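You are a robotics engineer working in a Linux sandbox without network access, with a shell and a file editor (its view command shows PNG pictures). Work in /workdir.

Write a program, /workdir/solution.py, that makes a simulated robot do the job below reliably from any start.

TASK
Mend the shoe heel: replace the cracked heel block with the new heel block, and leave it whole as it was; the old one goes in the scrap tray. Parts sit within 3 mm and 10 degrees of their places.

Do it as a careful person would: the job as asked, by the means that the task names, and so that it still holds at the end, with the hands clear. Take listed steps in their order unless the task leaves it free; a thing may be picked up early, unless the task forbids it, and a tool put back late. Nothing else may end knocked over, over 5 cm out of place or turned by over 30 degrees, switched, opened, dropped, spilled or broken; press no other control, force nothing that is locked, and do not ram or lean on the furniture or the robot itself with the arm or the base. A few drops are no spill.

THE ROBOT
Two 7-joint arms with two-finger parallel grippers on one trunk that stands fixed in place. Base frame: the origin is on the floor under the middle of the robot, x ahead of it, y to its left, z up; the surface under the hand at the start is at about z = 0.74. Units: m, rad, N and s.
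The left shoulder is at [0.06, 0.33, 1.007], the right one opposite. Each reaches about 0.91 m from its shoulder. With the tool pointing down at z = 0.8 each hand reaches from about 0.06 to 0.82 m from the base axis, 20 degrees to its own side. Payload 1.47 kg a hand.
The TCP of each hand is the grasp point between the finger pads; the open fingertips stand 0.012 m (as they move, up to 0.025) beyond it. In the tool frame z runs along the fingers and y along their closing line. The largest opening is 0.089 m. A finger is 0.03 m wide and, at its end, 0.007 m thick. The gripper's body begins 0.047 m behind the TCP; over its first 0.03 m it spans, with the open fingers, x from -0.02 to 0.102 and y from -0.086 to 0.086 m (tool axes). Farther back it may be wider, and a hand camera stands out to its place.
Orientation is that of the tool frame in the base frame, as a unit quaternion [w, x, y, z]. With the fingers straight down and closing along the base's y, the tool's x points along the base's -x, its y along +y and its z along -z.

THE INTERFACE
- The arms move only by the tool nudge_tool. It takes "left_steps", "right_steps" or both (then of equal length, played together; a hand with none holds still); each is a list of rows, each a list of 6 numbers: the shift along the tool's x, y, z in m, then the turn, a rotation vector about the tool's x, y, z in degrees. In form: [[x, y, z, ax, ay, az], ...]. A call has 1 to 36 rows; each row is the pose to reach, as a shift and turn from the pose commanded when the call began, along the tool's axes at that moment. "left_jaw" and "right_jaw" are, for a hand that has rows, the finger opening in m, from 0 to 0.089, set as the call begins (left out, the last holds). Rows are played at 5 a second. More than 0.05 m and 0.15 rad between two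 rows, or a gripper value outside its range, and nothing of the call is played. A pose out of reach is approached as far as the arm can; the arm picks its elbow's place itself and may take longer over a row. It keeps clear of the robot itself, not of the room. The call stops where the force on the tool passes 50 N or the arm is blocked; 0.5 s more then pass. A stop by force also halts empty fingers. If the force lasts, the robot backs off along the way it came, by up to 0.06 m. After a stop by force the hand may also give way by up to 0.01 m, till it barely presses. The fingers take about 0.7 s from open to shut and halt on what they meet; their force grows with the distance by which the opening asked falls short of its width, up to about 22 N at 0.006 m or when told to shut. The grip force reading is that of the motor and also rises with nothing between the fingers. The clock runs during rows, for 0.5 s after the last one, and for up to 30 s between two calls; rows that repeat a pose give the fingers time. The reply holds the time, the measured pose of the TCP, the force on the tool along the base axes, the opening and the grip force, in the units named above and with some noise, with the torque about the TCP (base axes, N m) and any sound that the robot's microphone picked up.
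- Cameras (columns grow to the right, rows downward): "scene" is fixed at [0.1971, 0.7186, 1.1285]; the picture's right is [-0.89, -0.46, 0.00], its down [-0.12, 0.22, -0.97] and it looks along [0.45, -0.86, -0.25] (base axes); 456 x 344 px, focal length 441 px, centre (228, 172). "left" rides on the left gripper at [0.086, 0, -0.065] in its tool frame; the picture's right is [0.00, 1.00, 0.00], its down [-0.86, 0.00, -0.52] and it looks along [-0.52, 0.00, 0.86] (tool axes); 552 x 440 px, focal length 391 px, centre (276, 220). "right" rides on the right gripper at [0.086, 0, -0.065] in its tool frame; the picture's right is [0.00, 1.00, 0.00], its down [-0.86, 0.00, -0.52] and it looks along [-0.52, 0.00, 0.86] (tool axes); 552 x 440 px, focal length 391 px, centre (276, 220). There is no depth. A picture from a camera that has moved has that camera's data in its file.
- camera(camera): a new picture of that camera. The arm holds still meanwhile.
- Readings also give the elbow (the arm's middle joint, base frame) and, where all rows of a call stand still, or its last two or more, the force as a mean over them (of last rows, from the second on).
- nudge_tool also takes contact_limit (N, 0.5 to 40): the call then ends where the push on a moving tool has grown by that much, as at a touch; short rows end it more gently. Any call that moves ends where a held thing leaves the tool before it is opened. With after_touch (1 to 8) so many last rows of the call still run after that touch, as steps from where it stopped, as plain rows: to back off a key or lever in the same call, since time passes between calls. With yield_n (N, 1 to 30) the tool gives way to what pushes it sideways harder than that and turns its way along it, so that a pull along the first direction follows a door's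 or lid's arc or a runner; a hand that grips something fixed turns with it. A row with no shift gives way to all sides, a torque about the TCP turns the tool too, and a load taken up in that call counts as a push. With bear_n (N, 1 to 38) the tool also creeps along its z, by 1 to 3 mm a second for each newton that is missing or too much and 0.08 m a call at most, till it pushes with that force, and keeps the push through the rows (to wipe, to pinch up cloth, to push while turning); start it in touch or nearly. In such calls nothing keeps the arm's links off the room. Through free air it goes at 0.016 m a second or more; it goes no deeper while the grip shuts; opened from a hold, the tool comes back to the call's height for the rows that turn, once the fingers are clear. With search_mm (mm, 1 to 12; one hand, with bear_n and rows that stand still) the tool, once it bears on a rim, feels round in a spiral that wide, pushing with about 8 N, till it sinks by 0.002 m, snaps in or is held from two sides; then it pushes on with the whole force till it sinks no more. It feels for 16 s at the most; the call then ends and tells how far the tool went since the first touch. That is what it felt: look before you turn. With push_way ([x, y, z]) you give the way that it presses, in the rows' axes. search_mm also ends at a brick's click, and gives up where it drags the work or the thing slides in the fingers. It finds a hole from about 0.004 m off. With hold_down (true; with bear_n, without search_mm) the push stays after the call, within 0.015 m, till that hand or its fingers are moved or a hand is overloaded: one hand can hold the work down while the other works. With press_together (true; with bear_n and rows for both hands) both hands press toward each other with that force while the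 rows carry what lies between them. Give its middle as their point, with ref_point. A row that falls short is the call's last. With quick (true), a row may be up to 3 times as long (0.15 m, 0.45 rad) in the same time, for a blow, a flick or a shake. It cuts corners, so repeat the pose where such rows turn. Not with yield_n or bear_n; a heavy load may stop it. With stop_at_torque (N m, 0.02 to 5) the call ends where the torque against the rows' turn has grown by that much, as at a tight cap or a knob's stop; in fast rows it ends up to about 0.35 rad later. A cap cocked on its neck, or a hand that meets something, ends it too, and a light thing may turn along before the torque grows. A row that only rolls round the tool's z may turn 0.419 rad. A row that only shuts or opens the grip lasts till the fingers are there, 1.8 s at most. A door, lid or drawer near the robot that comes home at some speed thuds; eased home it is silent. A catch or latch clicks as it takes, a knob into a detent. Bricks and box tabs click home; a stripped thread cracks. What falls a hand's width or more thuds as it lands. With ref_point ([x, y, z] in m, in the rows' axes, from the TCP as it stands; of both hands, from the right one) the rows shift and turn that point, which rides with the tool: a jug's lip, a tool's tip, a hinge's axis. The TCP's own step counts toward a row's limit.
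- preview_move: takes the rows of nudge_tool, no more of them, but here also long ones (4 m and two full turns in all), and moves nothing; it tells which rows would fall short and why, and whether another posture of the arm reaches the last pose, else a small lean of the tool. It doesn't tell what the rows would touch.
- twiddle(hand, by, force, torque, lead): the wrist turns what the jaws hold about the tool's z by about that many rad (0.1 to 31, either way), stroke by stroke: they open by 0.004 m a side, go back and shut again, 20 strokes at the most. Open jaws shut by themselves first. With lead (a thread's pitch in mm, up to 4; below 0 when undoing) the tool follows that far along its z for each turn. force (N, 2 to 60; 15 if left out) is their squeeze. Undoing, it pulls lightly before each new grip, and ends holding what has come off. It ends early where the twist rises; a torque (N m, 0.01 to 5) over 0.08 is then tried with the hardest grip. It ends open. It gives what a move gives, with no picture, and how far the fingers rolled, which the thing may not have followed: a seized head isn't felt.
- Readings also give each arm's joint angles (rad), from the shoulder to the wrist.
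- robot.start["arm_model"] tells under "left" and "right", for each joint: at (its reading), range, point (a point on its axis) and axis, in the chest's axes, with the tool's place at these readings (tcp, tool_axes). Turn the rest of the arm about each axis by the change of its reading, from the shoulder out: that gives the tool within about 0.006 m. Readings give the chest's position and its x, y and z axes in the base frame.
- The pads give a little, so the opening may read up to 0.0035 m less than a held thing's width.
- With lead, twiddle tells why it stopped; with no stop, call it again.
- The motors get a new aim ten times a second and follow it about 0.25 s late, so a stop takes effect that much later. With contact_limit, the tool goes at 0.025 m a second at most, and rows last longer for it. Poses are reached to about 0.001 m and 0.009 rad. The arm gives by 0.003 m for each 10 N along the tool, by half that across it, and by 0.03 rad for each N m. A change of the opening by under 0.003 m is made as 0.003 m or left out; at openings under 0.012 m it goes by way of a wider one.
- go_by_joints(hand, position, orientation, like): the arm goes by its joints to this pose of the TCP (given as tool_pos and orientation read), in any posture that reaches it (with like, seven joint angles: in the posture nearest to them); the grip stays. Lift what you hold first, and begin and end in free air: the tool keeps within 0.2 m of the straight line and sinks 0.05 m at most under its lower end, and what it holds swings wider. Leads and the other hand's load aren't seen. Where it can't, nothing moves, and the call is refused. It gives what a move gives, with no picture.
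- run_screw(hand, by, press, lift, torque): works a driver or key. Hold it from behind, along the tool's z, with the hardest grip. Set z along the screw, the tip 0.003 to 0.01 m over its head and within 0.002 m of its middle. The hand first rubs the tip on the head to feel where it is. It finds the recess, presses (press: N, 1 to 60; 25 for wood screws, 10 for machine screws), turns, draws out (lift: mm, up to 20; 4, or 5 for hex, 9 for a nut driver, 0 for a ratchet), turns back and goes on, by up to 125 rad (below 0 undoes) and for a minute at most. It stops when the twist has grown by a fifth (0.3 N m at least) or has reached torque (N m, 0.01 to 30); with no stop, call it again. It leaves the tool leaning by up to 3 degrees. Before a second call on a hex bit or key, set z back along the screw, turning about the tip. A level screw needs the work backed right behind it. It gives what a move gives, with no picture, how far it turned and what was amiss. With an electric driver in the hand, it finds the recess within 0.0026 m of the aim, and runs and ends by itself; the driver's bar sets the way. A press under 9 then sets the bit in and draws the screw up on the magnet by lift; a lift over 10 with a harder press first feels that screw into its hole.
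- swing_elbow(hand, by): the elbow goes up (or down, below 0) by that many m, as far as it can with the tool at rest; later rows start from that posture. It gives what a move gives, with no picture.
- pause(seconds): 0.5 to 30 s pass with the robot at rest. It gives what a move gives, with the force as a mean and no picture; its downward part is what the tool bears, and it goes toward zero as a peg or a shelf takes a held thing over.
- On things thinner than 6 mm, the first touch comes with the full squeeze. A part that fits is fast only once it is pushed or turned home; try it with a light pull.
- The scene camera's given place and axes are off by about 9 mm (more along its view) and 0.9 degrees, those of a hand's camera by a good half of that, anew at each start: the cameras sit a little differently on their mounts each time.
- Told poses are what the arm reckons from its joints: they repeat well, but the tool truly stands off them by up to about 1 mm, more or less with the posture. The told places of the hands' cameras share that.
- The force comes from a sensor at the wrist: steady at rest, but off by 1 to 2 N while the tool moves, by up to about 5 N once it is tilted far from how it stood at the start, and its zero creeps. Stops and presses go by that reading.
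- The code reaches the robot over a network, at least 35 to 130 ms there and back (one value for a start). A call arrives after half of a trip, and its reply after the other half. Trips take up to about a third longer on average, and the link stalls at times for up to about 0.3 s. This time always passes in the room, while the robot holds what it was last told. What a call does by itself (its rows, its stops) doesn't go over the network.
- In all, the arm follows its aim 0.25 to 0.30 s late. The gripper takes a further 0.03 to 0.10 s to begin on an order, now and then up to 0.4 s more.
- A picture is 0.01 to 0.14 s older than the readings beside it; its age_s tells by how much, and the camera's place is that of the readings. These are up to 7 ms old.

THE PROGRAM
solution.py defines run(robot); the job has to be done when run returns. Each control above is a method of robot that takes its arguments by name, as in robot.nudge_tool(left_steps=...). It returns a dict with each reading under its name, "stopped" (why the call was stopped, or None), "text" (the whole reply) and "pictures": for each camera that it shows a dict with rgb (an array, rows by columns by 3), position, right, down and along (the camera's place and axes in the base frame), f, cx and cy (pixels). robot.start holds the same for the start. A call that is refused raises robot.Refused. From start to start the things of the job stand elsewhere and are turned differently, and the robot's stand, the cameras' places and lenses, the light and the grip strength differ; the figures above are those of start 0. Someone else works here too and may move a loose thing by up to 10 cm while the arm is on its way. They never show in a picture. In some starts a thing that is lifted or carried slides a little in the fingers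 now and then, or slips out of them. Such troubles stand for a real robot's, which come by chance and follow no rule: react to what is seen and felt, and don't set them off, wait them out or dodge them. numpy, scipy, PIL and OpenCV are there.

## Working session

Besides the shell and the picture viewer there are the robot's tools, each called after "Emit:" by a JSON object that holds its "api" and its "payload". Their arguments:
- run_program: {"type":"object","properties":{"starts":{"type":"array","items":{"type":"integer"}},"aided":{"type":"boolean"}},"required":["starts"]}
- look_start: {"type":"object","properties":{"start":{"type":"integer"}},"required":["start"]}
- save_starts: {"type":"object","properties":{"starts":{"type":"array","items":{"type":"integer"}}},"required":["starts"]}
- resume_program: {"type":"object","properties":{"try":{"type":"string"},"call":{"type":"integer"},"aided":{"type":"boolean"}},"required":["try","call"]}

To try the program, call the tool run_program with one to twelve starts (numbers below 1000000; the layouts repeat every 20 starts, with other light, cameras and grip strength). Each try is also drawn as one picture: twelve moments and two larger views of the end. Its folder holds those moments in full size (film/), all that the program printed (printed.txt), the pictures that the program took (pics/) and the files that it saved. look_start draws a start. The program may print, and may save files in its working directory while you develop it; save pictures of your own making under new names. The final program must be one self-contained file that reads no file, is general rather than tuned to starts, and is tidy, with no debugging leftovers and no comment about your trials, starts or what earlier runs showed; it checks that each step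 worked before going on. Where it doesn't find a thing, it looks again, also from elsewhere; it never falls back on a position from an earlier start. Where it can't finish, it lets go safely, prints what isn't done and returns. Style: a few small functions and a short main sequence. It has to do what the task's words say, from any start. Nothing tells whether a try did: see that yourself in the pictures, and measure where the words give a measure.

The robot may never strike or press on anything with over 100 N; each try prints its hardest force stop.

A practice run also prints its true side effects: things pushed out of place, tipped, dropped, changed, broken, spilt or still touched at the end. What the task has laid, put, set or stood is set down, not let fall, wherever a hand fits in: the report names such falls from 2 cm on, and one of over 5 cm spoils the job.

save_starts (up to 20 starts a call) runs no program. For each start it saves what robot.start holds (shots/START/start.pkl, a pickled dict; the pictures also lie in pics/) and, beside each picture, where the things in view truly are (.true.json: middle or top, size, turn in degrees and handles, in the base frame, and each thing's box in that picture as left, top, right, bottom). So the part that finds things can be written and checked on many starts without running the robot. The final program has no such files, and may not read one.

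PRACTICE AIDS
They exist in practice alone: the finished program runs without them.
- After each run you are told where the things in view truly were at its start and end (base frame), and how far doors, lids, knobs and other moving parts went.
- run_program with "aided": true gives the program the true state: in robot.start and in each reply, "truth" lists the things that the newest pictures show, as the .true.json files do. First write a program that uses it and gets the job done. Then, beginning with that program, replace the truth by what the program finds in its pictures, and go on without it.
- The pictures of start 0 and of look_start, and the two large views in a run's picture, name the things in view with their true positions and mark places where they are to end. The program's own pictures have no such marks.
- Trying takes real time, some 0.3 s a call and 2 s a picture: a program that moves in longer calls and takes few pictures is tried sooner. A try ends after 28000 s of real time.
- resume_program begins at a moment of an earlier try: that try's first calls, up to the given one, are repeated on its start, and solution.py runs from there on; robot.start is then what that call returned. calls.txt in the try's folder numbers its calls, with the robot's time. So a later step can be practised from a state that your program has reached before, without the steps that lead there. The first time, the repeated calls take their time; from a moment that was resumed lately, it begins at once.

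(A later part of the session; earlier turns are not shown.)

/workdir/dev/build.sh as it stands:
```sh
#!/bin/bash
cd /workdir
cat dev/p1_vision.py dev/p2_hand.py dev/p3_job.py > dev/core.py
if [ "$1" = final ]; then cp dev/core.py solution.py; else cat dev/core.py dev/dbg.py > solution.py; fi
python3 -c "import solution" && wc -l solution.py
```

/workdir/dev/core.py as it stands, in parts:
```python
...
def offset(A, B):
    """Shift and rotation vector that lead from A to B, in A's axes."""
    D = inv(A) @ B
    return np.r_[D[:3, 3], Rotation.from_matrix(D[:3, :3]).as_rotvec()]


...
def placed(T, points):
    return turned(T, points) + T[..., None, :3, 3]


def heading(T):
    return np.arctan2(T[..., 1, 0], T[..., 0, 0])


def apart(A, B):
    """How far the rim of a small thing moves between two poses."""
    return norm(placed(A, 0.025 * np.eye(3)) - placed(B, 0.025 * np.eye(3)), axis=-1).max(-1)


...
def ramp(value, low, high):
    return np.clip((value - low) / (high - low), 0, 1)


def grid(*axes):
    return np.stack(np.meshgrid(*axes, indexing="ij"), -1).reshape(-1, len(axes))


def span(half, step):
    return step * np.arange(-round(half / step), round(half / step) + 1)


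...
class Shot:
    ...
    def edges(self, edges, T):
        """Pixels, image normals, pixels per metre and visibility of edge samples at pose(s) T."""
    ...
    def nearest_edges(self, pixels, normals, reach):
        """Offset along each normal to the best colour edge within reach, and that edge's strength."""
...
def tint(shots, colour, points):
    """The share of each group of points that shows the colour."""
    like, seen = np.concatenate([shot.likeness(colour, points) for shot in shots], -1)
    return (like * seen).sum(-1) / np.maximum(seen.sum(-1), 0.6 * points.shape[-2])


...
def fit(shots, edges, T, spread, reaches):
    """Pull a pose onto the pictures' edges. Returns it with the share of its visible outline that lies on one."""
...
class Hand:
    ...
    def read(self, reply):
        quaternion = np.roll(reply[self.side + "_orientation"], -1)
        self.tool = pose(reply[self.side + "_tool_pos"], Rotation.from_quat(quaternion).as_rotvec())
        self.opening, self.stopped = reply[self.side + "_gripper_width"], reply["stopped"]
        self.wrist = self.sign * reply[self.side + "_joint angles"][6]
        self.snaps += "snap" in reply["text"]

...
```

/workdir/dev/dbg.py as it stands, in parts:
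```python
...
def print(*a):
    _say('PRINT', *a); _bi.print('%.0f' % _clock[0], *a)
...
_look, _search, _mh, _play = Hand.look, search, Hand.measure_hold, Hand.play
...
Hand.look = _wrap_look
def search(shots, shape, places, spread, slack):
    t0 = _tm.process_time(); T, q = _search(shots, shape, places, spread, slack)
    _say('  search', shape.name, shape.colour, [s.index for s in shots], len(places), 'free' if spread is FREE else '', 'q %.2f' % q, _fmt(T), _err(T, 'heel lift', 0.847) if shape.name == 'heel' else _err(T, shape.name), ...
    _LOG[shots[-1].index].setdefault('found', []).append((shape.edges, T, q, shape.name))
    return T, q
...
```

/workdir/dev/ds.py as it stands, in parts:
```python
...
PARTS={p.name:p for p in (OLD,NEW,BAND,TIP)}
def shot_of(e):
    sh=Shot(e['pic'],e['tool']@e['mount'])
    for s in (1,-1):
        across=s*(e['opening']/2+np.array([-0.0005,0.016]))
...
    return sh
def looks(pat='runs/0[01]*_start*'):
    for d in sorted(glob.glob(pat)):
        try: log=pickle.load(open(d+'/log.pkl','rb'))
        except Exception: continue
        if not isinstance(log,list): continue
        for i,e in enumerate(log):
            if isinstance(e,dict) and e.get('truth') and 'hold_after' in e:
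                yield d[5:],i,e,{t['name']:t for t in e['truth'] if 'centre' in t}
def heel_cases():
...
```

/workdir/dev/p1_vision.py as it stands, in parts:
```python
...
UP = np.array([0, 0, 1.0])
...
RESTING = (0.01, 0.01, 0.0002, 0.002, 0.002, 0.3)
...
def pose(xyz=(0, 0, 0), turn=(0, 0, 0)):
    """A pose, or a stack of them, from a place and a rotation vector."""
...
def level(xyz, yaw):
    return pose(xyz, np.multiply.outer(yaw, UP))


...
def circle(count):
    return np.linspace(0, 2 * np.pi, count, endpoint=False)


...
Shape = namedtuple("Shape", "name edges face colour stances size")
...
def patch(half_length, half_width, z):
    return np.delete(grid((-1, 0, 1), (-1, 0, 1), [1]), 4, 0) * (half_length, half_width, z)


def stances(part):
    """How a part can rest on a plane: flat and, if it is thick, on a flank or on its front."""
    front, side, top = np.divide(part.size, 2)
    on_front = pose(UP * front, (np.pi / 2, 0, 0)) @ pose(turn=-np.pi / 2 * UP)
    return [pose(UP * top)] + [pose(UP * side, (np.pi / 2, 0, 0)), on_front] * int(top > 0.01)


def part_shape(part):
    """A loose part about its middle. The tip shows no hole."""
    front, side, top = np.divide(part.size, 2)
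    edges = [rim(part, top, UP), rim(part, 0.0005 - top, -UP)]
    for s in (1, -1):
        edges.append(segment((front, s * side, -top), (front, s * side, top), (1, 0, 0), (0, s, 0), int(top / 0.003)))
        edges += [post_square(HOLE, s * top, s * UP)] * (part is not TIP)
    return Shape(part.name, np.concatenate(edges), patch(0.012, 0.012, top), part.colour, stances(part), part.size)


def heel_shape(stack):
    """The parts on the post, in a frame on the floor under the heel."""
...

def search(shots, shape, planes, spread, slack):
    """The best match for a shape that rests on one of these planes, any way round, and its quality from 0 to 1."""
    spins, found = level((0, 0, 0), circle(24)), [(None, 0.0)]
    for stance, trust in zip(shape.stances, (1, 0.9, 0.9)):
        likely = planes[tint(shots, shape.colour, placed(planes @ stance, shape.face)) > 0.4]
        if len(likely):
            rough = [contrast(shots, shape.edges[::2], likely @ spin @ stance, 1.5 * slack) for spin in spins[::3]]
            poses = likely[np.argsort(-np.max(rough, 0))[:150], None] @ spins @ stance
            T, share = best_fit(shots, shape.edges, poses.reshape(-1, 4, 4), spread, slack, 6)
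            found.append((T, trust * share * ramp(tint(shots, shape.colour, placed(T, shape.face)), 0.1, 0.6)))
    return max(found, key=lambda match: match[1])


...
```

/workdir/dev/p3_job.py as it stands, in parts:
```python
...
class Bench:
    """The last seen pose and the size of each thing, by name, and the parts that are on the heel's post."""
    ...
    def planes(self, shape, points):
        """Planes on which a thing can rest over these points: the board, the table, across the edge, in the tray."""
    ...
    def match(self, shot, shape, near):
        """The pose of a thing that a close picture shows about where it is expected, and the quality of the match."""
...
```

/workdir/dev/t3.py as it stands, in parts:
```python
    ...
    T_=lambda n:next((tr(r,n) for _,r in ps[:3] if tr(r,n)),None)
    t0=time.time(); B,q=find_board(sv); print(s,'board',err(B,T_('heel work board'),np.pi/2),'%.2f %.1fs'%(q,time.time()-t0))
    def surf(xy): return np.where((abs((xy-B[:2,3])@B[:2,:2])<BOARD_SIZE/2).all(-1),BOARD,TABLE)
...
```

```bash
cd /workdir && cat dev/p3_job.py
```

```text
# ---------------------------------------------------------------- what stands where

class Bench:
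    """The last seen pose and the size of each thing, by name, and the parts that are on the heel's post."""

    def __init__(self, board, shots):
        self.board, self.at, self.stack = board, {}, [LIFT, OLD, BAND, TIP]
        self.ground = placed(board, grid(span(0.27, 0.006) - 0.06, span(0.6, 0.006), [0]))
        spots = placed(board, grid(span(0.18, 0.015) - 0.12, span(0.46, 0.02), [0]))
        spots[:, 2] = self.surface(spots)
        self.spots = spots[self.bare(shots, spots)]

    def past_edge(self, points):
        """How far points lie outside the board's nearest edge, and the outward direction there."""
        local = placed(inv(self.board), points)[..., :2]
        past = abs(local) - BOARD_SIZE / 2
        return past.max(-1), (np.sign(local) * np.eye(2)[past.argmax(-1)]) @ self.board[:3, :2].T

    def surface(self, points):
        return np.where(self.past_edge(points)[0] < 0, BOARD, TABLE)

    def over_tray(self, points, margin=0.0):
        return (abs(placed(inv(self.at[TRAY.name]), points))[..., :2] < TRAY_SIZE[:2] / 2 + margin).all(-1)

    def bare(self, shots, spots, radius=0.042):
        """Which spots one of the pictures shows as all board or all wood."""
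        disc = grid(span(radius, radius / 5), span(radius, radius / 5), [0])
        discs = spots[:, None] + disc[norm(disc, axis=1) < 1.01 * radius]
        pale, wood = [np.max([tint([shot], colour, discs) for shot in shots], 0) for colour in ("pale", "wood")]
        return (abs(self.past_edge(spots)[0]) > radius) & (np.where(spots[:, 2] > TABLE, pale, wood) > 0.96)

    def planes(self, shape, points):
        """Planes on which a thing can rest over these points: the board, the table, across the edge, in the tray."""
        floor = points * (1, 1, 0)
        if shape.size is None:
            return pose(floor + UP * BOARD)
        radius, (past, outward) = shape.size[0] / 2, self.past_edge(floor)
        tilt = np.arctan((BOARD - TABLE) / (radius + np.maximum(past, 0)))[:, None]
        across = pose(floor + UP * (TABLE + radius * np.sin(tilt)), np.cross(UP, outward) * tilt)
        planes = [pose(floor + UP * BOARD)[past < 0.006], pose(floor + UP * TABLE)[past > radius - 0.008],
                  across[(past > -0.004) & (past < radius + 0.012)]]
        if TRAY.name in self.at and shape is not TRAY:
            planes.append(pose(floor + UP * self.tray_floor()[2, 3])[self.over_tray(floor)])
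        return np.concatenate(planes)

    def tray_floor(self):
        return self.at[TRAY.name] @ pose(UP * (TRAY_FLOOR - TRAY_SIZE[2] / 2))

    def boxes(self, but):
        """Boxes round everything except one thing, each as a pose and a size. The first is for the leaflet."""
        boxes = [(self.board @ pose((0.26, 0.15, 0.87)), (0.22, 0.54, 0.27))]
        boxes += [(self.at[part.name], part.size) for part in (OLD, NEW, BAND, TIP) if part.name in self.at.keys() - {but}]
        if "heel" in self.at:
            shoe = [((0.01, 0, 0.80), (0.084, 0.1, 0.09)), ((0.125, 0, 0.824), (0.146, 0.096, 0.144))]
            shoe += [((0, 0, 0.87), (0.05, 0.05, 0.052))] * (but != "heel")
            boxes += [(self.at["heel"] @ pose(middle), size) for middle, size in shoe]
        if TRAY.name in self.at and but != TRAY.name:
            for out in np.r_[np.eye(3)[:2], -np.eye(3)[:2]]:
                boxes.append((self.at[TRAY.name] @ pose(out * (TRAY_SIZE - 0.003) / 2), np.where(out, 0.003, TRAY_SIZE)))
        return boxes

    def room(self, points, but=None):
        """The least gap between each group of points and the things on the bench."""
        return np.min([(abs(placed(inv(T), points)) - np.divide(size, 2)).max(-1).min(-1) for T, size in self.boxes(but)], 0)

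    def ease(self, hand, tools, but=None, opening=OPEN):
        """How well a hand can work at these poses: 0 at best, below -1 when it is doubtful."""
        return hand.comfort(tools) + np.minimum(self.room(placed(tools, hand_points(opening)), but) / 0.02 - 1, 0)

    def headroom(self, hand, tools):
        """How much each pose has to be raised for the hand and what it holds to keep well clear of everything."""
        rises = np.arange(0, 0.14, 0.01)
        poses = pose(np.outer(rises, UP)) @ tools[..., None, :, :]
        close = (self.room(placed(poses, hand.outline())) < 0.015) & (poses[..., 2, 3] < CLEAR_HEIGHT)
        return np.where(close, rises + 0.01, 0).max(-1)

    def low_way(self, hand, way):
        """Lower and bend a way, so that a held part stays close over the table and goes round the tray and the shoe."""
        line = way[-1, :3, 3] - way[0, :3, 3]
        bows = np.outer(span(0.3, 0.075), np.sin(np.linspace(0, np.pi, len(way))))
        ways = pose(bows[..., None] * np.cross(UP, line)) @ way
        ways[..., 2, 3] = max(CARRY_HEIGHT, way[:, 2, 3].min())
        ways[..., 2, 3] += maximum_filter1d(self.headroom(hand, ways), 3)
        places = ways[..., :3, 3]
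        risks = self.over_tray(places, 0.03) + self.near_front(places) + 0.5 * abs(bows) - 0.5 * hand.comfort(ways)
        return ways[(places[..., 2] + 0.1 * risks).mean(1).argmin()]

    def near_front(self, points):
        """1 where the table's front edge may be, 0 over the board."""
        return ramp(placed(inv(self.board), points)[..., 0], -0.07, -0.15)

    def seats(self, part):
        """The poses in which a part may end up: the cracked block in the tray, the others on the post."""
        if part is not OLD:
            return self.at["heel"] @ pose([UP * part.seat])
        x, y, yaw = grid(span(0.012, 0.003), span(0.009, 0.003), circle(4)).T
        return self.tray_floor() @ level(np.c_[x, y, 0 * x + part.size[2] / 2], yaw)

    def match(self, shot, shape, near):
        """The pose of a thing that a close picture shows about where it is expected, and the quality of the match."""
        points, spin = near[:3, 3] + grid(span(0.012, 0.003), span(0.012, 0.003), [0]), level((0, 0, 0), heading(near))
        T, quality = search([shot], shape, self.planes(shape, points) @ spin, RESTING, 0.002)
        if T is not None and T[2, 2] < 0.995:
            T, _ = fit([shot], shape.edges, T, LEANING, (4, 3, 2.5, 2.5))
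        if shape.size is not None and quality < 0.6:
            leans = pose(turn=[(0, 0, 0)] + [(0.35 * np.cos(a), 0.35 * np.sin(a), 0) for a in circle(6)])
            planes = [pose(points[::2] + UP * dz)[:, None] @ leans @ inv(shape.stances[0]) for dz in span(0.012, 0.006)]
            loose = search([shot], shape, np.reshape(planes, (-1, 4, 4)), FREE, 0.002)
            T, quality = loose if loose[1] > quality + 0.15 else (T, quality)
        return T, quality

    def measure(self, shot, shape, near):
        """Note and return the pose of a thing if the picture shows it; less proof will do where it was expected."""
        T, quality = self.match(shot, shape, near)
        if quality > SURE or quality > LIKELY and apart(T, near) < 0.003:
            self.at[shape.name] = T
            return T


# ---------------------------------------------------------------- both arms at work

class Worker:
    """Both arms at the bench. One works while the other waits at its side."""

    def __init__(self, robot):
        self.hands = [Hand(robot, "left"), Hand(robot, "right")]
        self.hand, self.bench, self.dropped = self.hands[0], None, set()

    def go(self, hand, tool, jaw=None):
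        """Bring a hand to a pose, or as low over it as a brisk move may safely come."""
        for other in self.hands:
            if other is not hand and tool is not hand.home and apart(other.tool, other.home) > 0.03:
                self.go(other, other.home)
        self.hand = hand
        tool = raised(tool, self.bench.headroom(hand, tool)) if self.bench else tool
        way = hand.way(tool)
        if len(way) < 3 and norm(tool[:2, 3] - hand.aim[:2, 3]) < 0.015:
            way = []
        elif hand.part:
            way = self.bench.low_way(hand, way)
        else:
            way[:, 2, 3] = np.maximum(way[:, 2, 3], CLEAR_HEIGHT)
        hand.travel(*way, tool, jaw=None if hand.part else jaw)

    # ------------------------------------------------------------ looking

    def overviews(self, near=None):
        """Pictures of the bench from above: first over the place in question, if any, then from all sides."""
        views = [(hand, downward(xyz, np.radians(yaw))) for side, xyz, yaw in OVERVIEWS for hand in self.hands
                 if hand.side == side and (hand.part or not self.hand.part)]
        if near is not None:
            views.sort(key=lambda view: norm(view[1][:2, 3] - near[:2, 3]))
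            out = near[:2, 3] - self.hand.shoulder[:2]
            above = self.hand.shoulder[:2] + unit(out) * min(norm(out), 0.6)
            views.insert(0, (self.hand, downward((*above, 1.03), heading(self.hand.aim))))
        for hand, view in views:
            self.go(hand, view, WIDE)
            yield hand.look()

    def survey(self):
        """Find the board, the heel, the tray and the new block."""
        shots = []
        for shot in self.overviews():
            shots.append(shot)
            board, quality = find_board(shots) if len(shots) > 2 else (None, 0)
            if quality > 0.45:
                break
        else:
            raise Stuck("the work board isn't to be seen")
        self.bench = bench = Bench(board, shots)
        for shape in (heel_shape(bench.stack), TRAY, part_shape(NEW)):
            bench.at[shape.name] = next(self.sightings(shape, shots))

    def sightings(self, shape, shots):
        """Places where a thing may be, from these pictures and then from new ones; each is offered only once."""
        bench = self.bench
        planes = bench.planes(shape, bench.ground)
        planes = planes[bench.room(placed(planes, [UP * 0.005]), shape.name) > -0.03]
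        for group in chain([shots], ([shot] for shot in self.overviews(bench.at.get(shape.name)))):
            T, quality = search(group, shape, planes, RESTING, 0.004)
            if quality > LIKELY:
                yield T
                planes = planes[norm(planes[:, :2, 3] - T[:2, 3], axis=1) > 0.02]
        raise Stuck(f"the {shape.name} isn't to be seen")

    def close_in(self, shape, station):
        """Find a thing from close by. station(T) gives the hand and the pose from which to look at it."""
        shots = []
        for T in chain([self.bench.at[shape.name]], self.sightings(shape, shots)):
            for _ in range(3):
                self.bench.at[shape.name] = T
                hand, view = station(T)
                self.go(hand, view, OPEN)
                shots[:] = [hand.look()]
                T = self.bench.measure(shots[0], shape, T)
                if T is None:
                    break
                if station(T)[0] is hand and apart(station(T)[1], view) < 0.012:
                    break
            if T is not None:
                return T

    def on_heel(self, part):
        """Look whether the part is the topmost on the post, and note it."""
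        bench, hand, heel = self.bench, self.hand, self.bench.at["heel"]
        self.go(hand, downward(heel[:3, 3] + UP * (part.seat + 0.08), heading(hand.aim)), OPEN)
        shot, below = hand.look(), [other for other in bench.stack if other is not part]
        without, with_it = [bench.match(shot, heel_shape(stack), heel)[1] for stack in (below, below + [part])]
        if with_it > max(without, LIKELY):
            bench.stack = below + [part]
            bench.at.pop(part.name, None)
        else:
            bench.stack, bench.at[part.name] = below, heel @ pose(UP * part.seat)
        return part in bench.stack

    # ------------------------------------------------------------ taking

    def options(self, part, tools, but=None):
        """How well each hand serves with each of the four grips: at these tool poses, and at the part's seat."""
        seats = self.bench.seats(part)[:, None] @ grips(part)
        here = np.stack([self.bench.ease(hand, tools, but) for hand in self.hands], -2) - (0, 0.05, 0.5, 0.5)
        return here, np.array([self.bench.ease(hand, seats, "heel").max(0) for hand in self.hands])

    def best_grip(self, part, T, but):
        """The hand that is to take a part at T, and its pose, with the fingertips off the bench."""
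        tools = T @ grips(part, T)
        here, there = self.options(part, tools, but)
        at_hand = np.array([apart(hand.tool @ pose(UP * 0.03), tools) < 0.036 for hand in self.hands])
        scores = here + 0.5 * np.maximum(there, -1.2) + 0.12 * at_hand + [[0.05], [0]]
        index, grip = np.unravel_index(scores.argmax(), scores.shape)
        tips = placed(tools[grip], np.r_[hand_points(OPEN), hand_points(part.size[1])])
        return self.hands[index], raised(tools[grip], max(0, (self.bench.surface(tips) + 0.001 - tips[:, 2]).max()))

    def pick(self, part):
        """Take a part off the heel or up from the bench. The cracked block is left if it lies in the tray."""
        bench, on_heel = self.bench, part in self.bench.stack
        shape, inner = (heel_shape(bench.stack), pose(UP * part.seat)) if on_heel else (part_shape(part), np.eye(4))

        def station(T):
            hand, tool = self.best_grip(part, T @ inner, shape.name)
            return hand, tool @ pose(-UP * 0.06)

        T = self.close_in(shape, station)
        if part is OLD and not on_heel and bench.over_tray(T[None, :3, 3], -0.012).all():
            return
        hand, view = station(T)
        tool = view @ pose(UP * 0.06)
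        self.go(hand, view, OPEN)
        if hand.feel(tool) > 0.003:
            raise Mishap(f"the hand met something on its way to the {part.name}")
        seen = bench.measure(hand.look(), shape, T)
        if seen is None or apart(seen, T) > 0.006:
            raise Mishap(f"the {part.name} has moved")
        if apart(hand.tool, seen @ inv(T) @ tool) > 0.0012:
            hand.feel(seen @ inv(T) @ tool)
        hand.grasp(part, seen @ inner)
        hand.look()
        bench.at.pop(part.name, None)
        bench.stack = [other for other in bench.stack if other is not part]
        hand.back_off(0.055 if on_heel else 0.03, step=0.008)
        if hand.stopped:
            raise Mishap(f"the {part.name} doesn't come free")

    def turn_over(self):
        """Pass the held part to the other hand, which takes it by the face that the first one has free."""
        giver, part = self.hand, self.hand.part
        taker = self.hands[giver is self.hands[0]]
        ready = {giver: downward((0.45, 0.2 * giver.sign, 1.15), 0),
                 taker: downward((0.45, 0.2 * taker.sign, 1.15), taker.sign * np.pi / 2)}
        self.go(giver, ready[giver])
        giver.travel(flipped(pose((0.45, 0, 1.15), (-giver.sign * np.pi / 2 * round(abs(giver.hold[2, 2])), 0, 0))))
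        giver.look()
        T = giver.tool @ giver.hold
        T = T if T[1, 2] * taker.sign > 0 else flipped(T)
        tool = min(T @ grips(part), key=lambda tool: tool[2, 0])
        try:
            taker.travel(*taker.way(ready[taker]), tool @ pose(-UP * 0.05), jaw=OPEN)
            taker.feel(tool)
            taker.grasp(part, T)
            self.hand = taker
            giver.let_go()
        finally:
            if not taker.part:
                taker.let_go()
            for hand in (taker, giver):
                hand.travel(hand.aim @ pose(-UP * 0.05), ready[hand])
        taker.look()

    # ------------------------------------------------------------ putting

    def set_down(self, seat):
        """Lower the held part till it rests at this pose, and leave it there."""
        hand, part = self.hand, self.hand.part
        self.go(hand, raised(seat @ inv(hand.hold), 0.05))
        hand.look()
        tool = seat @ inv(hand.hold)
        left = hand.feel(raised(tool, 0.006)) + 0.006
        if not hand.stopped:
            left = hand.feel(tool, beyond=0.008, step=0.002, limit=3)
        if abs(left) > 0.006:
            raise Mishap(f"the {part.name} found no rest where it was to go")
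        self.bench.at[part.name] = hand.tool @ hand.hold
        hand.let_go()

    def park(self):
        """Lay the held part on a bare spot from which a hand can take it on to its seat."""
        hand, part, bench = self.hand, self.hand.part, self.bench
        spots, now = bench.spots[norm(bench.spots[:, :2] - hand.shoulder[:2], axis=1) < 0.7], hand.tool @ hand.hold
        if not len(spots):
            raise Stuck(f"there is no bare spot for the {part.name}")
        poses = level(spots[:, None] + UP * part.size[2] / 2, heading(bench.seats(part)[0]) + circle(8)).reshape(-1, 4, 4)
        here, there = self.options(part, poses[:, None] @ grips(part))
        scores = bench.ease(hand, poses @ inv(hand.hold)) + (here + there).max((1, 2))
        scores += 4 * np.minimum(bench.room(poses[:, None, :3, 3]), 0.1) - 0.6 * bench.near_front(poses[:, :3, 3])
        scores -= 0.5 * apart(poses, now) + 0.03 * abs(wrap(heading(poses) - heading(now)))
        seat = poses[scores.argmax()]
        try:
            self.set_down(seat)
        except Mishap:
            bench.spots = bench.spots[norm(bench.spots - seat[:3, 3], axis=1) > 0.05 * bool(hand.part)]
            raise

    def scrap(self):
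        """Set the held block down in the tray, and see that it lies there."""
        hand, part, bench = self.hand, self.hand.part, self.bench

        def best_seat():
            seats, now = bench.seats(part), hand.tool @ hand.hold
            scores = bench.ease(hand, seats @ inv(hand.hold), opening=part.size[1] + 0.008)
            scores -= 3 * norm(seats[:, :2, 3] - bench.at[TRAY.name][:2, 3], axis=1)
            return seats[np.argmax(scores - 0.04 * abs(wrap(heading(seats) - heading(now))))]

        def station(tray):
            return hand, downward(tray[:3, 3] + UP * 0.17, heading(best_seat() @ inv(hand.hold))) @ pose((-0.02, 0, 0))

        self.close_in(TRAY, station)
        self.set_down(best_seat())
        T = bench.measure(hand.look(), part_shape(part), bench.at[part.name])
        self.close_in(TRAY, station)
        if T is None or not bench.over_tray(T[None, :3, 3], -0.012).all():
            raise Mishap(f"the {part.name} isn't seen in the tray")

    def mount(self):
        """Slide the held part onto the post, push it home if it is the tip, and see that it sits."""
        hand, part, snaps = self.hand, self.hand.part, self.hand.snaps
        above = POST_TOP - part.seat + part.size[2] / 2

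        def seated(heel):
            return heel @ pose(UP * part.seat) @ inv(hand.hold)

        tool = seated(self.close_in(heel_shape(self.bench.stack),
                                    lambda heel: (hand, raised(seated(heel), above + 0.035) @ pose((-0.03, 0, 0)))))
        hand.move(raised(tool, above + 0.012), step=0.02)
        hand.move(raised(tool, above + 0.005), step=0.004)
        if hand.feel(tool, beyond=0.002, step=0.002, limit=7) > 0.003:
            hand.move(rest=3, bear_n=8, search_mm=3)
        if hand.tool[2, 3] - tool[2, 3] > 0.003:
            if part is TIP and part in self.dropped:
                hand.back_off(0.05)
                self.turn_over()
            raise Mishap(f"the {part.name} didn't slide onto the post")
        if part is TIP:
            hand.move(rest=12, bear_n=20)
        hand.let_go()
        if not self.on_heel(part):
            raise Mishap(f"the {part.name} isn't seen on the heel")
        if part is TIP and hand.snaps == snaps:
            self.press_home()

    def press_home(self):
        """Push the tip down with the shut fingertips."""
        hand, snaps = self.hand, self.hand.snaps
        top = TIP.seat + TIP.size[2] / 2 + finger_reach(0.01)
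        tool = downward(placed(self.bench.at["heel"], [(POST_X, 0, top)])[0], heading(hand.aim))
        hand.move(raised(tool, 0.015), jaw=0.01, rest=4)
        hand.feel(tool, beyond=0.002, step=0.003)
        hand.move(rest=15, bear_n=32)
        hand.back_off(0.05)
        if hand.snaps == snaps:
            raise Stuck("the tip is on the heel but wasn't heard to snap home")

    # ------------------------------------------------------------ whole steps

    def carry(self, part, put=None):
        """Take a part and park it, or put it at its seat: by way of the bench if the first grip doesn't get there."""
        for _ in range(10):
            try:
                if not self.hand.part:
                    self.pick(part)
                if not self.hand.part:
                    return
                if self.hand.hold[2, 2] > -0.5:
                    self.turn_over()
                tools = self.bench.seats(part) @ inv(self.hand.hold)
                if put and self.bench.ease(self.hand, tools, "heel", part.size[1] + 0.008).max() > -1.2:
                    return put()
                self.park()
                if not put:
                    return
            except Mishap as mishap:
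                print(f"Trying again: {mishap}.")
                self.recover(part)
        raise Stuck(f"the {part.name} couldn't be brought to its place")

    def recover(self, part):
        """Get the hand clear after a mishap, and work out where to look for the part."""
        hand, bench = self.hand, self.bench
        if hand.part:
            return hand.back_off(0.05)
        below = hand.tool[:3, 3] * (1, 1, 0)
        if part.name not in bench.at and part not in bench.stack:
            bench.at[part.name] = level(below + UP * (bench.surface(below[None])[0] + part.size[2] / 2), heading(hand.tool))
            self.dropped.add(part)
        hand.let_go()
        if norm(below - bench.at["heel"][:3, 3]) < 0.05:
            self.on_heel(part)

    def withdraw(self, *errors):
        """Set down whatever is still held, and bring both hands clear."""
        for _ in range(3):
            with suppress(*errors):
                if self.hand.part:
                    self.park()
        for hand in sorted(self.hands, key=lambda hand: hand is not self.hand):
            with suppress(*errors):
                self.go(hand, hand.home)


def run(robot):
    worker, errors = Worker(robot), (Stuck, Mishap, robot.Refused)
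    steps = [("taking off the tip", TIP, None), ("taking off the band", BAND, None),
             ("scrapping the cracked block", OLD, worker.scrap), ("fitting the new block", NEW, worker.mount),
             ("putting back the band", BAND, worker.mount), ("pressing on the tip", TIP, worker.mount)]
    try:
        worker.survey()
        while steps:
            worker.carry(*steps[0][1:])
            steps.pop(0)
        print("The heel is mended.")
    except errors as reason:
        print(f"Stopped: {reason}. Not done: {', '.join(step[0] for step in steps)}.")
    worker.withdraw(*errors)
```

```bash
cd /workdir && cat dev/t10.py dev/t11.py dev/ds.py dev/v.py; ls runs | tail -40
```

```text
from ds import *
from collections import defaultdict
rng=np.random.default_rng(0); R=defaultdict(list); seen=set()
for d,i,e,stack,T0 in heel_cases():
    key=(d,stack[-1].name,round(e['tool'][2,3],2),bool(e['part']))
    if key in seen or d[:3]<'008': continue
    seen.add(key)
    b=Bench.__new__(Bench); b.at={}
    near=T0@level((*rng.normal(0,0.0012,2),0),rng.normal(0,0.02))
    T,q=b.match(shot_of(e),heel_shape(stack),near)
    err=apart(T,T0)*1000 if T is not None else 99
    R[stack[-1].name].append((q,err))
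    if q<0.55 or err>3: print(d,i,stack[-1].name,'q %.2f err %.1f'%(q,err))
for k,v in R.items(): v=np.array(v); print(k,len(v),np.percentile(v[:,0],[0,10,50]).round(2),np.percentile(v[:,1],[50,90,100]).round(1))
from ds import *
from collections import defaultdict
rng=np.random.default_rng(0); R=defaultdict(list); seen=set()
for d,i,e,tr in looks():
    if d[:3]<'008' or e['tool'][2,3]>0.9 or e['part']: continue
    for name in {f[3] for f in e.get('found',[])}&set(PARTS)&set(tr):
        t=tr[name]; b=bench_of(d,tr); part=PARTS[name]
        if b is None or norm(np.array(t['centre'])-e['tool'][:3,3])>0.1: continue
        key=(d,name,round(e['tool'][2,3],2))
        if key in seen: continue
        seen.add(key)
        T0=level(t['centre'],np.radians(t['yaw'])); near=T0@level((*rng.normal(0,0.002,2),0),rng.normal(0,0.03)); sh=shot_of(e)
        shape=part_shape(part); T,q=b.match(sh,shape,near)
        qs=b.match(sh,shape._replace(stances=shape.stances[1:]),near)[1] if len(shape.stances)>1 else 0
        err=norm(T[:3,3]-t['centre'])*1000 if T is not None else 99; tilt=np.degrees(np.arccos(T[2,2])) if T is not None else 0
        R[name].append((q,err,qs))
        if q<0.6 or err>2 or qs>q-0.15 or t.get('tilt'): print(d,i,name,'q %.2f side %.2f err %.1f yaw %.1f tilt %.0f/%s'%(q,qs,err,np.degrees(wrap(heading(T)-heading(T0))) if T is not None else 0,tilt,t.get('tilt')))
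for k,v in R.items(): v=np.array(v); print(k,len(v),np.percentile(v[:,0],[0,10,50]).round(2),np.percentile(v[:,1],[50,90,100]).round(1),v[:,2].max().round(2))
# dataset of logged looks with truth
import pickle,glob,sys,numpy as np
sys.path.insert(0,'dev')
import core as C
from core import *
PARTS={p.name:p for p in (OLD,NEW,BAND,TIP)}
def shot_of(e):
    sh=Shot(e['pic'],e['tool']@e['mount'])
    for s in (1,-1):
        across=s*(e['opening']/2+np.array([-0.0005,0.016]))
        sh.hide(placed(e['tool'],grid((-0.016,0.018),across,(-0.04,finger_reach(e['opening'])-0.001))))
    if e['part']: sh.hide(placed(e['tool']@e['hold_after'],grid(*[(-.5,.5)]*3)*PARTS[e['part']].size))
    return sh
def looks(pat='runs/0[01]*_start*'):
    for d in sorted(glob.glob(pat)):
        try: log=pickle.load(open(d+'/log.pkl','rb'))
        except Exception: continue
        if not isinstance(log,list): continue
        for i,e in enumerate(log):
            if isinstance(e,dict) and e.get('truth') and 'hold_after' in e:
                yield d[5:],i,e,{t['name']:t for t in e['truth'] if 'centre' in t}
def heel_cases():
    for d,i,e,tr in looks():
        if 'heel lift' not in tr or not any(f[3]=='heel' for f in e.get('found',[])) or e['tool'][2,3]>1.05: continue
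        L=tr['heel lift']; stack=[LIFT]
        for p in (OLD,NEW,BAND,TIP):
            t=tr.get(p.name)
            if t and norm(np.array(t['centre'])-(*L['centre'][:2],p.seat))<0.004: stack.append(p)
        if e['tool'][2,3]<0.95 and not e['part'] and stack[-1] is LIFT: continue
        yield d,i,e,stack,level((*L['centre'][:2],0),np.radians(L['yaw']))
import json
_B={}
def bench_of(d,tr):
    n=int(d.split('start')[1])%20
    if n not in _B:
        t=[t for f in glob.glob(f'shots/{n}/**/*.true.json',recursive=True) for t in (lambda j:j if isinstance(j,list) else j.get('things',j.get('truth')))(json.load(open(f))) if t['name']=='heel work board' and 'centre' in t]
        _B[n]=t[0] if t else None
    t=tr.get('heel work board') or _B[n]
    if t is None: return None
    b=Bench.__new__(Bench); b.board=level((*t['centre'][:2],0),np.radians(t['yaw']+90)); b.at={}
    t=tr.get('scrap tray')
    if t: b.at[TRAY.name]=level((*t['centre'][:2],0.7645),np.radians(t['yaw']))
    return b
# montage of logged looks with fitted outlines: v.py RUN cols "[idx]"
import sys,pickle; sys.path.insert(0,'dev')
from p1_vision import *
run=sys.argv[1]; cols=int(sys.argv[2]); log=pickle.load(open(f'runs/{run}/log.pkl','rb')); idx=eval(sys.argv[3]); raw=len(sys.argv)>4
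ims=[]
for i in idx:
    e=log[i]; im=e['pic']['rgb'][...,::-1].copy(); sh=Shot(e['pic'],e['tool']@e['mount'])
    for k,(edges,T,q,name) in enumerate(e.get('found',[])):
        if T is None: continue
        px,_,_,seen=sh.edges(edges,T)
        if not raw:
            for p in px[seen]: cv2.circle(im,tuple(int(v) for v in p.round()),1,(255,255,0) if q>0.5 else (255,0,255),-1)
        cv2.putText(im,'%s %.2f'%(name,q),(4,36+18*k),0,0.5,(255,0,0),1)
    im=cv2.resize(im,(552,440)); cv2.putText(im,f'{i} {e["side"]} t={e["t"]:.0f}',(4,16),0,0.6,(255,0,0),2); ims.append(im)
while len(ims)%cols: ims.append(np.zeros_like(ims[0]))
cv2.imwrite('pics/m.png',np.vstack([np.hstack(ims[i:i+cols]) for i in range(0,len(ims),cols)]))
002_start8
003_start8
004_start8
005_start0
005_start1
005_start11
005_start13
005_start2
005_start4
005_start5
005_start7
006_start2
007_start2
008_start11
008_start2
009_start11
009_start17
009_start2
009_start8
010_start17
011_start0
011_start1
011_start10
011_start12
011_start3
011_start4
011_start5
011_start6
011_start7
011_start9
012_start0
```

```bash
cd /workdir && python3 - <<'EOF'
import re
p='dev/p1_vision.py'; s=open(p).read()
s=s.replace('''def search(shots, shape, planes, spread, slack):
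    """The best match for a shape that rests on one of these planes, any way round, and its quality from 0 to 1."""
    spins, found = level((0, 0, 0), circle(24)), [(None, 0.0)]''','''def search(shots, shape, planes, spread, slack, turns=24):
    """The best match for a shape that rests on one of these planes, any way round, and its quality from 0 to 1."""
    spins, found = level((0, 0, 0), circle(turns)), [(None, 0.0)]''')
s=s.replace('''def part_shape(part):
    """A loose part about its middle. The tip shows no hole."""''','''def part_shape(part, fallen=False):
    """A loose part about its middle; it lies flat unless it has fallen. The tip shows no hole."""''')
s=s.replace('''    return Shape(part.name, np.concatenate(edges), patch(0.012, 0.012, top), part.colour, stances(part), part.size)''','''    rests = stances(part)[:None if fallen else 1]
    return Shape(part.name, np.concatenate(edges), patch(0.012, 0.012, top), part.colour, rests, part.size)''')
open(p,'w').write(s)
p='dev/p3_job.py'; s=open(p).read()
s=s.replace('''        T, quality = search([shot], shape, self.planes(shape, points) @ spin, RESTING, 0.002)
''','''        found = [search([shot], shape, self.planes(shape, points) @ spin, RESTING, 0.002, turns) for turns in (1, 24)]
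        T, quality = max(found, key=lambda match: match[1])
''')
s=s.replace('''        shape, inner = (heel_shape(bench.stack), pose(UP * part.seat)) if on_heel else (part_shape(part), np.eye(4))
''','''        shape = heel_shape(bench.stack) if on_heel else part_shape(part, part in self.dropped)
        inner = pose(UP * part.seat * on_heel)
''')
open(p,'w').write(s)
p='dev/dbg.py'; s=open(p).read()
s=s.replace("def search(shots, shape, places, spread, slack):\n    t0 = _tm.process_time(); T, q = _search(shots, shape, places, spread, slack)","def search(shots, shape, places, spread, slack, turns=24):\n    t0 = _tm.process_time(); T, q = _search(shots, shape, places, spread, slack, turns)")
s=s.replace("len(places), 'free'","len(places), turns, 'free'")
open(p,'w').write(s)
EOF
dev/build.sh && time python3 dev/t10.py
```

```text
1031 solution.py
009_start2 12 cracked heel block q 0.50 err 0.5
009_start8 4 rubber heel tip q 0.54 err 0.7
011_start0 4 rubber heel tip q 0.53 err 0.6
011_start0 12 cracked heel block q 0.51 err 0.8
011_start1 19 heel lift q 0.49 err 1.2
011_start1 21 heel lift q 0.36 err 38.9
011_start10 4 rubber heel tip q 0.32 err 35.5
011_start12 29 heel band q 0.63 err 35.7
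011_start4 12 cracked heel block q 0.48 err 0.4
011_start7 16 cracked heel block q 0.54 err 0.6
011_start9 29 heel lift q 0.47 err 34.2
012_start0 4 rubber heel tip q 0.54 err 1.0
rubber heel tip 34 [0.32 0.56 0.73] [ 0.7  1.2 35.5]
heel band 45 [0.56 0.6  0.68] [ 1.1  2.  35.7]
cracked heel block 30 [0.48 0.54 0.62] [0.8 1.5 1.6]
heel lift 20 [0.36 0.49 0.67] [ 1.3  5.7 38.9]
new heel block 26 [0.61 0.62 0.73] [1.2 2.  2.9]
real	0m25.507s
user	0m24.948s
sys	0m0.876s
```

```bash
cd /workdir && cat > dev/t12.py <<'EOF'
from ds import *
want={('011_start1',21),('011_start10',4),('011_start12',29),('011_start9',29)}
ims=[]
for d,i,e,stack,T0 in heel_cases():
    if (d,i) not in want: continue
    b=Bench.__new__(Bench); b.at={}
    sh=shot_of(e); shape=heel_shape(stack)
    T,q=b.match(sh,shape,T0)
    T1,q1=fit([sh],shape.edges,T0,RESTING,np.geomspace(6,2.5,7))
    print(d,i,[p.name for p in stack],'match %.2f'%q,offset(T0,T).round(4),'direct %.2f'%q1,offset(T0,T1).round(4), 'tint',tint([sh],shape.colour,placed(T0,shape.face)), e['tool'][:3,3].round(3), T0[:3,3].round(3))
    im=e['pic']['rgb'][...,::-1].copy()
    for TT,c in ((T0,(0,255,0)),(T,(255,0,255))):
        px,_,_,seen=sh.edges(shape.edges,TT)
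        for p in px[seen]: cv2.circle(im,tuple(int(v) for v in p.round()),1,c,-1)
    ims.append(cv2.resize(im,(552,440)))
cv2.imwrite('pics/m.png',np.vstack([np.hstack(ims[:2]),np.hstack(ims[2:])]))
EOF
python3 dev/t12.py
```

```text
011_start1 21 ['heel lift'] match 0.38 [-0.      0.0003  0.      0.0001  0.0002 -0.0042] direct 0.38 [-0.      0.0003  0.      0.0001  0.0002 -0.0063] tint 0.875 [0.524 0.03  0.95 ] [0.532 0.061 0.   ]
011_start10 4 ['heel lift', 'cracked heel block', 'heel band', 'rubber heel tip'] match 0.34 [-0.0013  0.0003  0.0001  0.0001  0.0002  0.078 ] direct 0.30 [-0.0004  0.0003  0.0001 -0.      0.0002 -0.0056] tint 1.0 [0.61  0.084 0.911] [0.61  0.086 0.   ]
011_start12 29 ['heel lift', 'new heel block', 'heel band'] match 0.70 [ 0.0011 -0.0013  0.      0.0001 -0.0007  0.0001] direct 0.70 [ 0.0011 -0.0013  0.      0.0001 -0.0007  0.0003] tint 1.0 [0.486 0.068 0.951] [0.496 0.043 0.   ]
011_start9 29 ['heel lift'] match 0.46 [-0.0016  0.0005  0.     -0.0002  0.0002 -0.0031] direct 0.46 [-0.0017  0.0005  0.     -0.0002  0.0003 -0.0028] tint 0.875 [ 0.539 -0.036  0.957] [ 0.532 -0.004  0.   ]
```

View /workdir/pics/m.png

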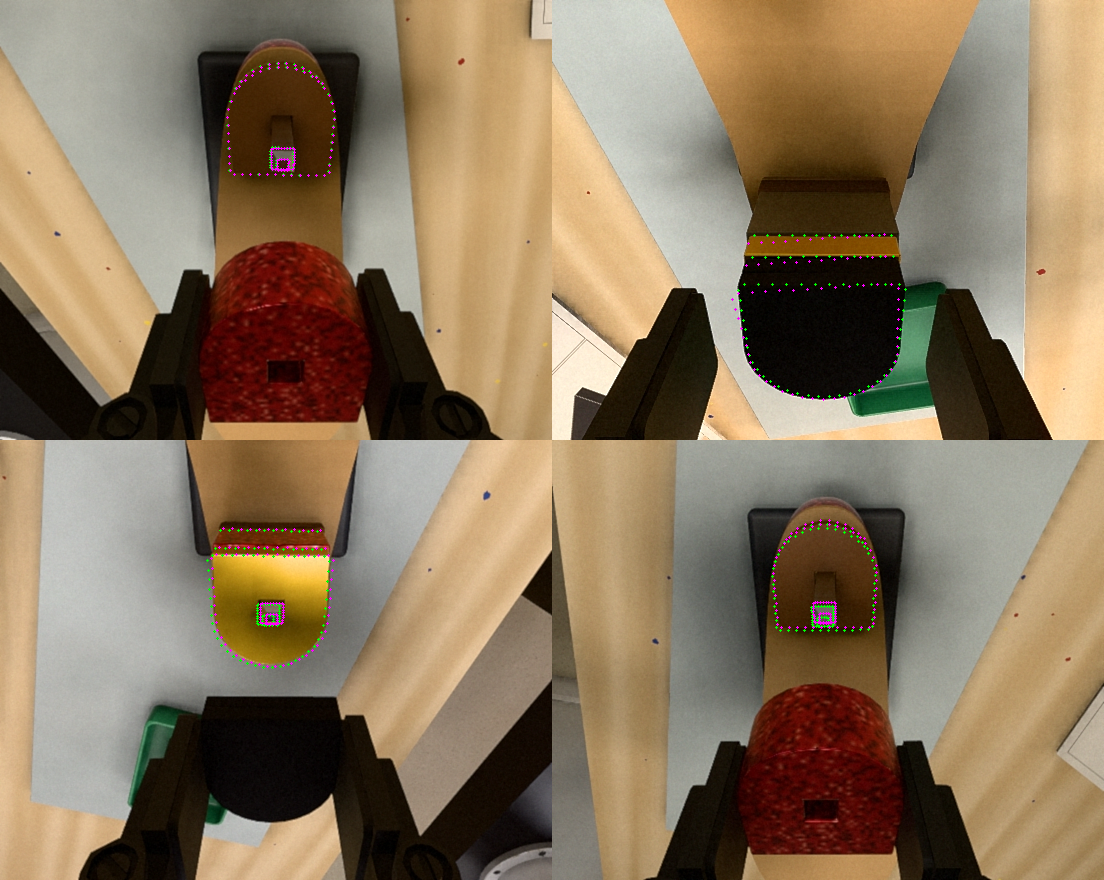

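```bash
cd /workdir && cat > dev/t12.py <<'EOF'
from ds import *
want={('011_start1',21),('011_start10',4),('011_start12',29),('011_start9',29)}
rng=np.random.default_rng(1)
for d,i,e,stack,T0 in heel_cases():
    if (d,i) not in want: continue
    b=Bench.__new__(Bench); b.at={}
    sh=shot_of(e); shape=heel_shape(stack)
    print(d,i)
    for k in range(6):
        near=T0@level((*rng.normal(0,0.0012,2),0),rng.normal(0,0.02))
        points, spin = near[:3, 3] + grid(span(0.012, 0.003), span(0.012, 0.003), [0]), level((0, 0, 0), heading(near))
        out=[search([sh], shape, b.planes(shape, points) @ spin, RESTING, 0.002, turns) for turns in (1, 24)]
        out+=[fit([sh],shape.edges,near,RESTING,np.geomspace(r,2.5,7)) for r in (5,10)]
        print('   ',['%.2f %.1f'%(q,apart(T,T0)*1000) for T,q in out])
EOF
python3 dev/t12.py
```

```text
011_start1 21
    ['0.38 0.6', '0.38 36.5', '0.37 0.4', '0.37 1.0']
    ['0.34 8.7', '0.38 36.4', '0.38 0.7', '0.34 8.8']
    ['0.38 0.6', '0.38 36.3', '0.38 0.4', '0.37 0.8']
    ['0.37 0.4', '0.37 0.4', '0.38 0.4', '0.37 0.8']
    ['0.38 0.4', '0.38 0.4', '0.38 0.4', '0.37 0.6']
    ['0.38 0.4', '0.38 0.4', '0.38 0.5', '0.37 0.6']
011_start10 4
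    ['0.30 7.6', '0.32 35.5', '0.30 0.5', '0.29 0.5']
    ['0.32 13.8', '0.31 35.1', '0.31 0.6', '0.29 0.5']
    ['0.30 7.5', '0.30 35.5', '0.31 0.5', '0.29 0.5']
    ['0.30 7.5', '0.32 35.6', '0.30 0.5', '0.29 0.5']
    ['0.34 0.5', '0.30 35.6', '0.32 0.4', '0.29 0.4']
    ['0.32 13.8', '0.32 35.6', '0.30 0.5', '0.29 0.5']
011_start12 29
    ['0.70 1.7', '0.70 1.7', '0.69 1.7', '0.70 1.7']
    ['0.70 1.7', '0.70 1.7', '0.69 1.7', '0.61 1.5']
    ['0.70 1.7', '0.70 1.7', '0.69 1.7', '0.62 1.4']
    ['0.70 1.7', '0.70 1.7', '0.69 1.7', '0.62 1.4']
    ['0.70 1.7', '0.70 1.7', '0.69 1.7', '0.62 1.4']
    ['0.69 1.8', '0.63 35.8', '0.69 1.6', '0.70 1.6']
011_start9 29
    ['0.46 1.8', '0.47 34.2', '0.46 1.7', '0.46 1.8']
    ['0.46 1.9', '0.47 34.3', '0.38 6.3', '0.47 1.8']
    ['0.46 1.7', '0.46 1.9', '0.46 1.8', '0.46 1.8']
    ['0.46 1.8', '0.49 34.8', '0.46 1.8', '0.46 1.8']
    ['0.46 1.7', '0.48 34.7', '0.46 1.8', '0.46 1.8']
    ['0.46 1.9', '0.48 34.3', '0.46 1.8', '0.46 1.8']
```

```bash
cd /workdir && cat > dev/t13.py <<'EOF'
from ds import *
import core
from collections import defaultdict
cases=[]; seen=set()
for d,i,e,stack,T0 in heel_cases():
    key=(d,stack[-1].name,round(e['tool'][2,3],2),bool(e['part']))
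    if key in seen or d[:3]<'008': continue
    seen.add(key); cases.append((d,i,'heel+'+stack[-1].name,shot_of(e),heel_shape(stack),T0))
for d,i,e,tr in looks():
    if d[:3]<'008' or e['tool'][2,3]>0.9 or e['part']: continue
    for name in {f[3] for f in e.get('found',[])}&set(PARTS)&set(tr):
        t=tr[name]
        if norm(np.array(t['centre'])-e['tool'][:3,3])>0.1 or t.get('tilt'): continue
        key=(d,name,round(e['tool'][2,3],2))
        if key in seen: continue
        seen.add(key); cases.append((d,i,name,shot_of(e),part_shape(PARTS[name]),level(t['centre'],np.radians(t['yaw']))))
def share(sh,edges,T,mm):
    px,n,sc,seen=sh.edges(edges,T)
    miss,st=sh.nearest_edges(px[seen],n[seen],2.5+(mm>0))
    k=np.maximum(1,mm*1e-3*sc[seen])
    return (ramp(st,3,9)*ramp(abs(miss)/k,1.8,0.8)).sum()/(len(miss)+4)
for sz in (0.0002,0.0005,0.001):
    sp=(0.01,0.01,sz,0.002,0.002,0.3); R=defaultdict(list)
    for d,i,name,sh,shape,T0 in cases:
        T,q=fit([sh],shape.edges,T0,sp,np.geomspace(7,2.5,7))
        W=[fit([sh],shape.edges,T0@level((0,0,0),a),sp,np.geomspace(10,2.5,7)) for a in (np.pi/2,np.pi,-np.pi/2)]
        z=UP*0.87 if name.startswith('heel+') else UP*0
        err=norm((placed(T,z[None])-placed(T0,z[None]))[0,:2])*1000
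        R[name].append([err,(T[2,3]-T0[2,3])*1000,q,q-max(w[1] for w in W)]+[x for mm in (0.4,0.55) for x in (share(sh,shape.edges,T,mm),share(sh,shape.edges,T,mm)-max(share(sh,shape.edges,w[0],mm) for w in W))])
    print('sz',sz)
    for k,v in R.items():
        v=np.array(v); print('  %-24s'%k,len(v),'err',np.percentile(v[:,0],[50,90,100]).round(1),'dz %.1f+-%.1f'%(v[:,1].mean(),v[:,1].std()),*['| q %.2f %.2f m %.2f %.2f'%(v[:,c].min(),np.median(v[:,c]),v[:,c+1].min(),np.median(v[:,c+1])) for c in (2,4,6)])
EOF
python3 dev/t13.py
```

```text
sz 0.0002
  heel+rubber heel tip     34 err [0.5 1.  2. ] dz 0.1+-0.1 | q 0.29 0.73 m -0.00 0.36 | q 0.51 0.76 m 0.15 0.37 | q 0.70 0.78 m 0.28 0.35
  heel+heel band           45 err [0.7 1.3 2.4] dz -0.1+-0.1 | q 0.56 0.68 m 0.04 0.21 | q 0.53 0.68 m 0.01 0.21 | q 0.63 0.77 m 0.03 0.21
  heel+cracked heel block  30 err [0.6 0.9 1.7] dz -0.1+-0.1 | q 0.48 0.62 m 0.07 0.21 | q 0.54 0.64 m 0.12 0.22 | q 0.57 0.68 m 0.14 0.21
  heel+heel lift           20 err [0.8 1.7 1.9] dz 0.0+-0.0 | q 0.38 0.66 m -0.04 0.13 | q 0.37 0.63 m -0.02 0.13 | q 0.42 0.69 m -0.01 0.14
  heel+new heel block      26 err [0.8 1.6 2.1] dz -0.0+-0.0 | q 0.61 0.73 m 0.11 0.21 | q 0.59 0.73 m 0.10 0.22 | q 0.65 0.80 m 0.12 0.22
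  new heel block           27 err [0.6 1.2 1.8] dz 0.1+-0.1 | q 0.67 0.80 m 0.18 0.27 | q 0.75 0.83 m 0.22 0.30 | q 0.81 0.89 m 0.24 0.30
  heel band                29 err [0.7 1.4 1.9] dz 0.0+-0.1 | q 0.71 0.88 m 0.24 0.38 | q 0.78 0.90 m 0.31 0.39 | q 0.88 0.93 m 0.32 0.36
  rubber heel tip          28 err [0.5 1.2 1.5] dz 0.0+-0.1 | q 0.49 0.70 m 0.04 0.37 | q 0.51 0.73 m 0.03 0.38 | q 0.53 0.77 m -0.00 0.38
  cracked heel block       13 err [0.7 1.1 1.3] dz 0.0+-0.0 | q 0.73 0.76 m 0.26 0.29 | q 0.73 0.77 m 0.26 0.29 | q 0.75 0.79 m 0.24 0.27
sz 0.0005
  heel+rubber heel tip     34 err [0.5 1.  2. ] dz 0.1+-0.4 | q 0.56 0.74 m 0.26 0.36 | q 0.67 0.76 m 0.31 0.37 | q 0.75 0.78 m 0.29 0.35
  heel+heel band           45 err [0.7 1.3 2.3] dz -0.4+-0.3 | q 0.56 0.68 m 0.04 0.22 | q 0.54 0.70 m -0.00 0.22 | q 0.63 0.78 m 0.02 0.21
  heel+cracked heel block  30 err [0.6 1.  1.5] dz -0.3+-0.2 | q 0.51 0.63 m 0.13 0.22 | q 0.55 0.65 m 0.15 0.23 | q 0.57 0.69 m 0.15 0.21
  heel+heel lift           20 err [0.8 1.7 1.8] dz 0.2+-0.2 | q 0.38 0.66 m -0.03 0.13 | q 0.38 0.63 m -0.02 0.13 | q 0.43 0.69 m -0.00 0.15
  heel+new heel block      26 err [0.8 1.5 2.1] dz -0.1+-0.2 | q 0.60 0.73 m 0.12 0.22 | q 0.59 0.73 m 0.10 0.22 | q 0.65 0.80 m 0.11 0.22
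  new heel block           27 err [0.6 1.1 1.5] dz 0.1+-0.4 | q 0.71 0.81 m 0.20 0.28 | q 0.76 0.84 m 0.24 0.28 | q 0.83 0.89 m 0.25 0.29
  heel band                29 err [0.7 1.4 1.9] dz 0.1+-0.3 | q 0.74 0.88 m 0.27 0.38 | q 0.85 0.90 m 0.32 0.39 | q 0.91 0.93 m 0.32 0.36
  rubber heel tip          28 err [0.5 1.2 1.4] dz -0.1+-0.3 | q 0.49 0.70 m 0.04 0.38 | q 0.51 0.73 m 0.03 0.39 | q 0.53 0.77 m 0.00 0.39
  cracked heel block       13 err [0.7 1.2 1.4] dz 0.1+-0.2 | q 0.73 0.76 m 0.26 0.29 | q 0.73 0.76 m 0.26 0.29 | q 0.75 0.78 m 0.25 0.27
sz 0.001
  heel+rubber heel tip     34 err [0.6 1.  2. ] dz 0.1+-0.6 | q 0.56 0.75 m 0.26 0.37 | q 0.67 0.77 m 0.31 0.37 | q 0.75 0.78 m 0.28 0.35
  heel+heel band           45 err [0.8 1.3 2.3] dz -0.6+-0.5 | q 0.54 0.69 m 0.02 0.23 | q 0.54 0.70 m -0.00 0.23 | q 0.64 0.78 m 0.03 0.21
  heel+cracked heel block  30 err [0.6 1.  1.5] dz -0.5+-0.3 | q 0.51 0.64 m 0.12 0.23 | q 0.55 0.65 m 0.14 0.23 | q 0.57 0.69 m 0.15 0.21
  heel+heel lift           20 err [0.9 1.8 2. ] dz 0.6+-0.7 | q 0.39 0.66 m -0.02 0.14 | q 0.38 0.63 m -0.00 0.14 | q 0.43 0.69 m -0.00 0.14
  heel+new heel block      26 err [0.8 1.5 2.2] dz -0.3+-0.4 | q 0.60 0.73 m 0.12 0.21 | q 0.58 0.73 m 0.10 0.21 | q 0.64 0.81 m 0.11 0.22
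  new heel block           27 err [0.6 1.1 1.6] dz 0.1+-0.5 | q 0.70 0.81 m 0.20 0.28 | q 0.76 0.84 m 0.23 0.29 | q 0.84 0.89 m 0.25 0.29
  heel band                29 err [0.7 1.2 1.8] dz 0.0+-0.5 | q 0.81 0.88 m 0.33 0.38 | q 0.83 0.90 m 0.30 0.39 | q 0.90 0.93 m 0.31 0.36
  rubber heel tip          28 err [0.6 1.2 1.3] dz -0.3+-0.6 | q 0.49 0.70 m 0.03 0.38 | q 0.51 0.73 m 0.01 0.40 | q 0.53 0.77 m -0.00 0.39
  cracked heel block       13 err [0.7 1.2 1.4] dz 0.2+-0.3 | q 0.72 0.76 m 0.26 0.29 | q 0.72 0.76 m 0.26 0.28 | q 0.75 0.79 m 0.25 0.27
```

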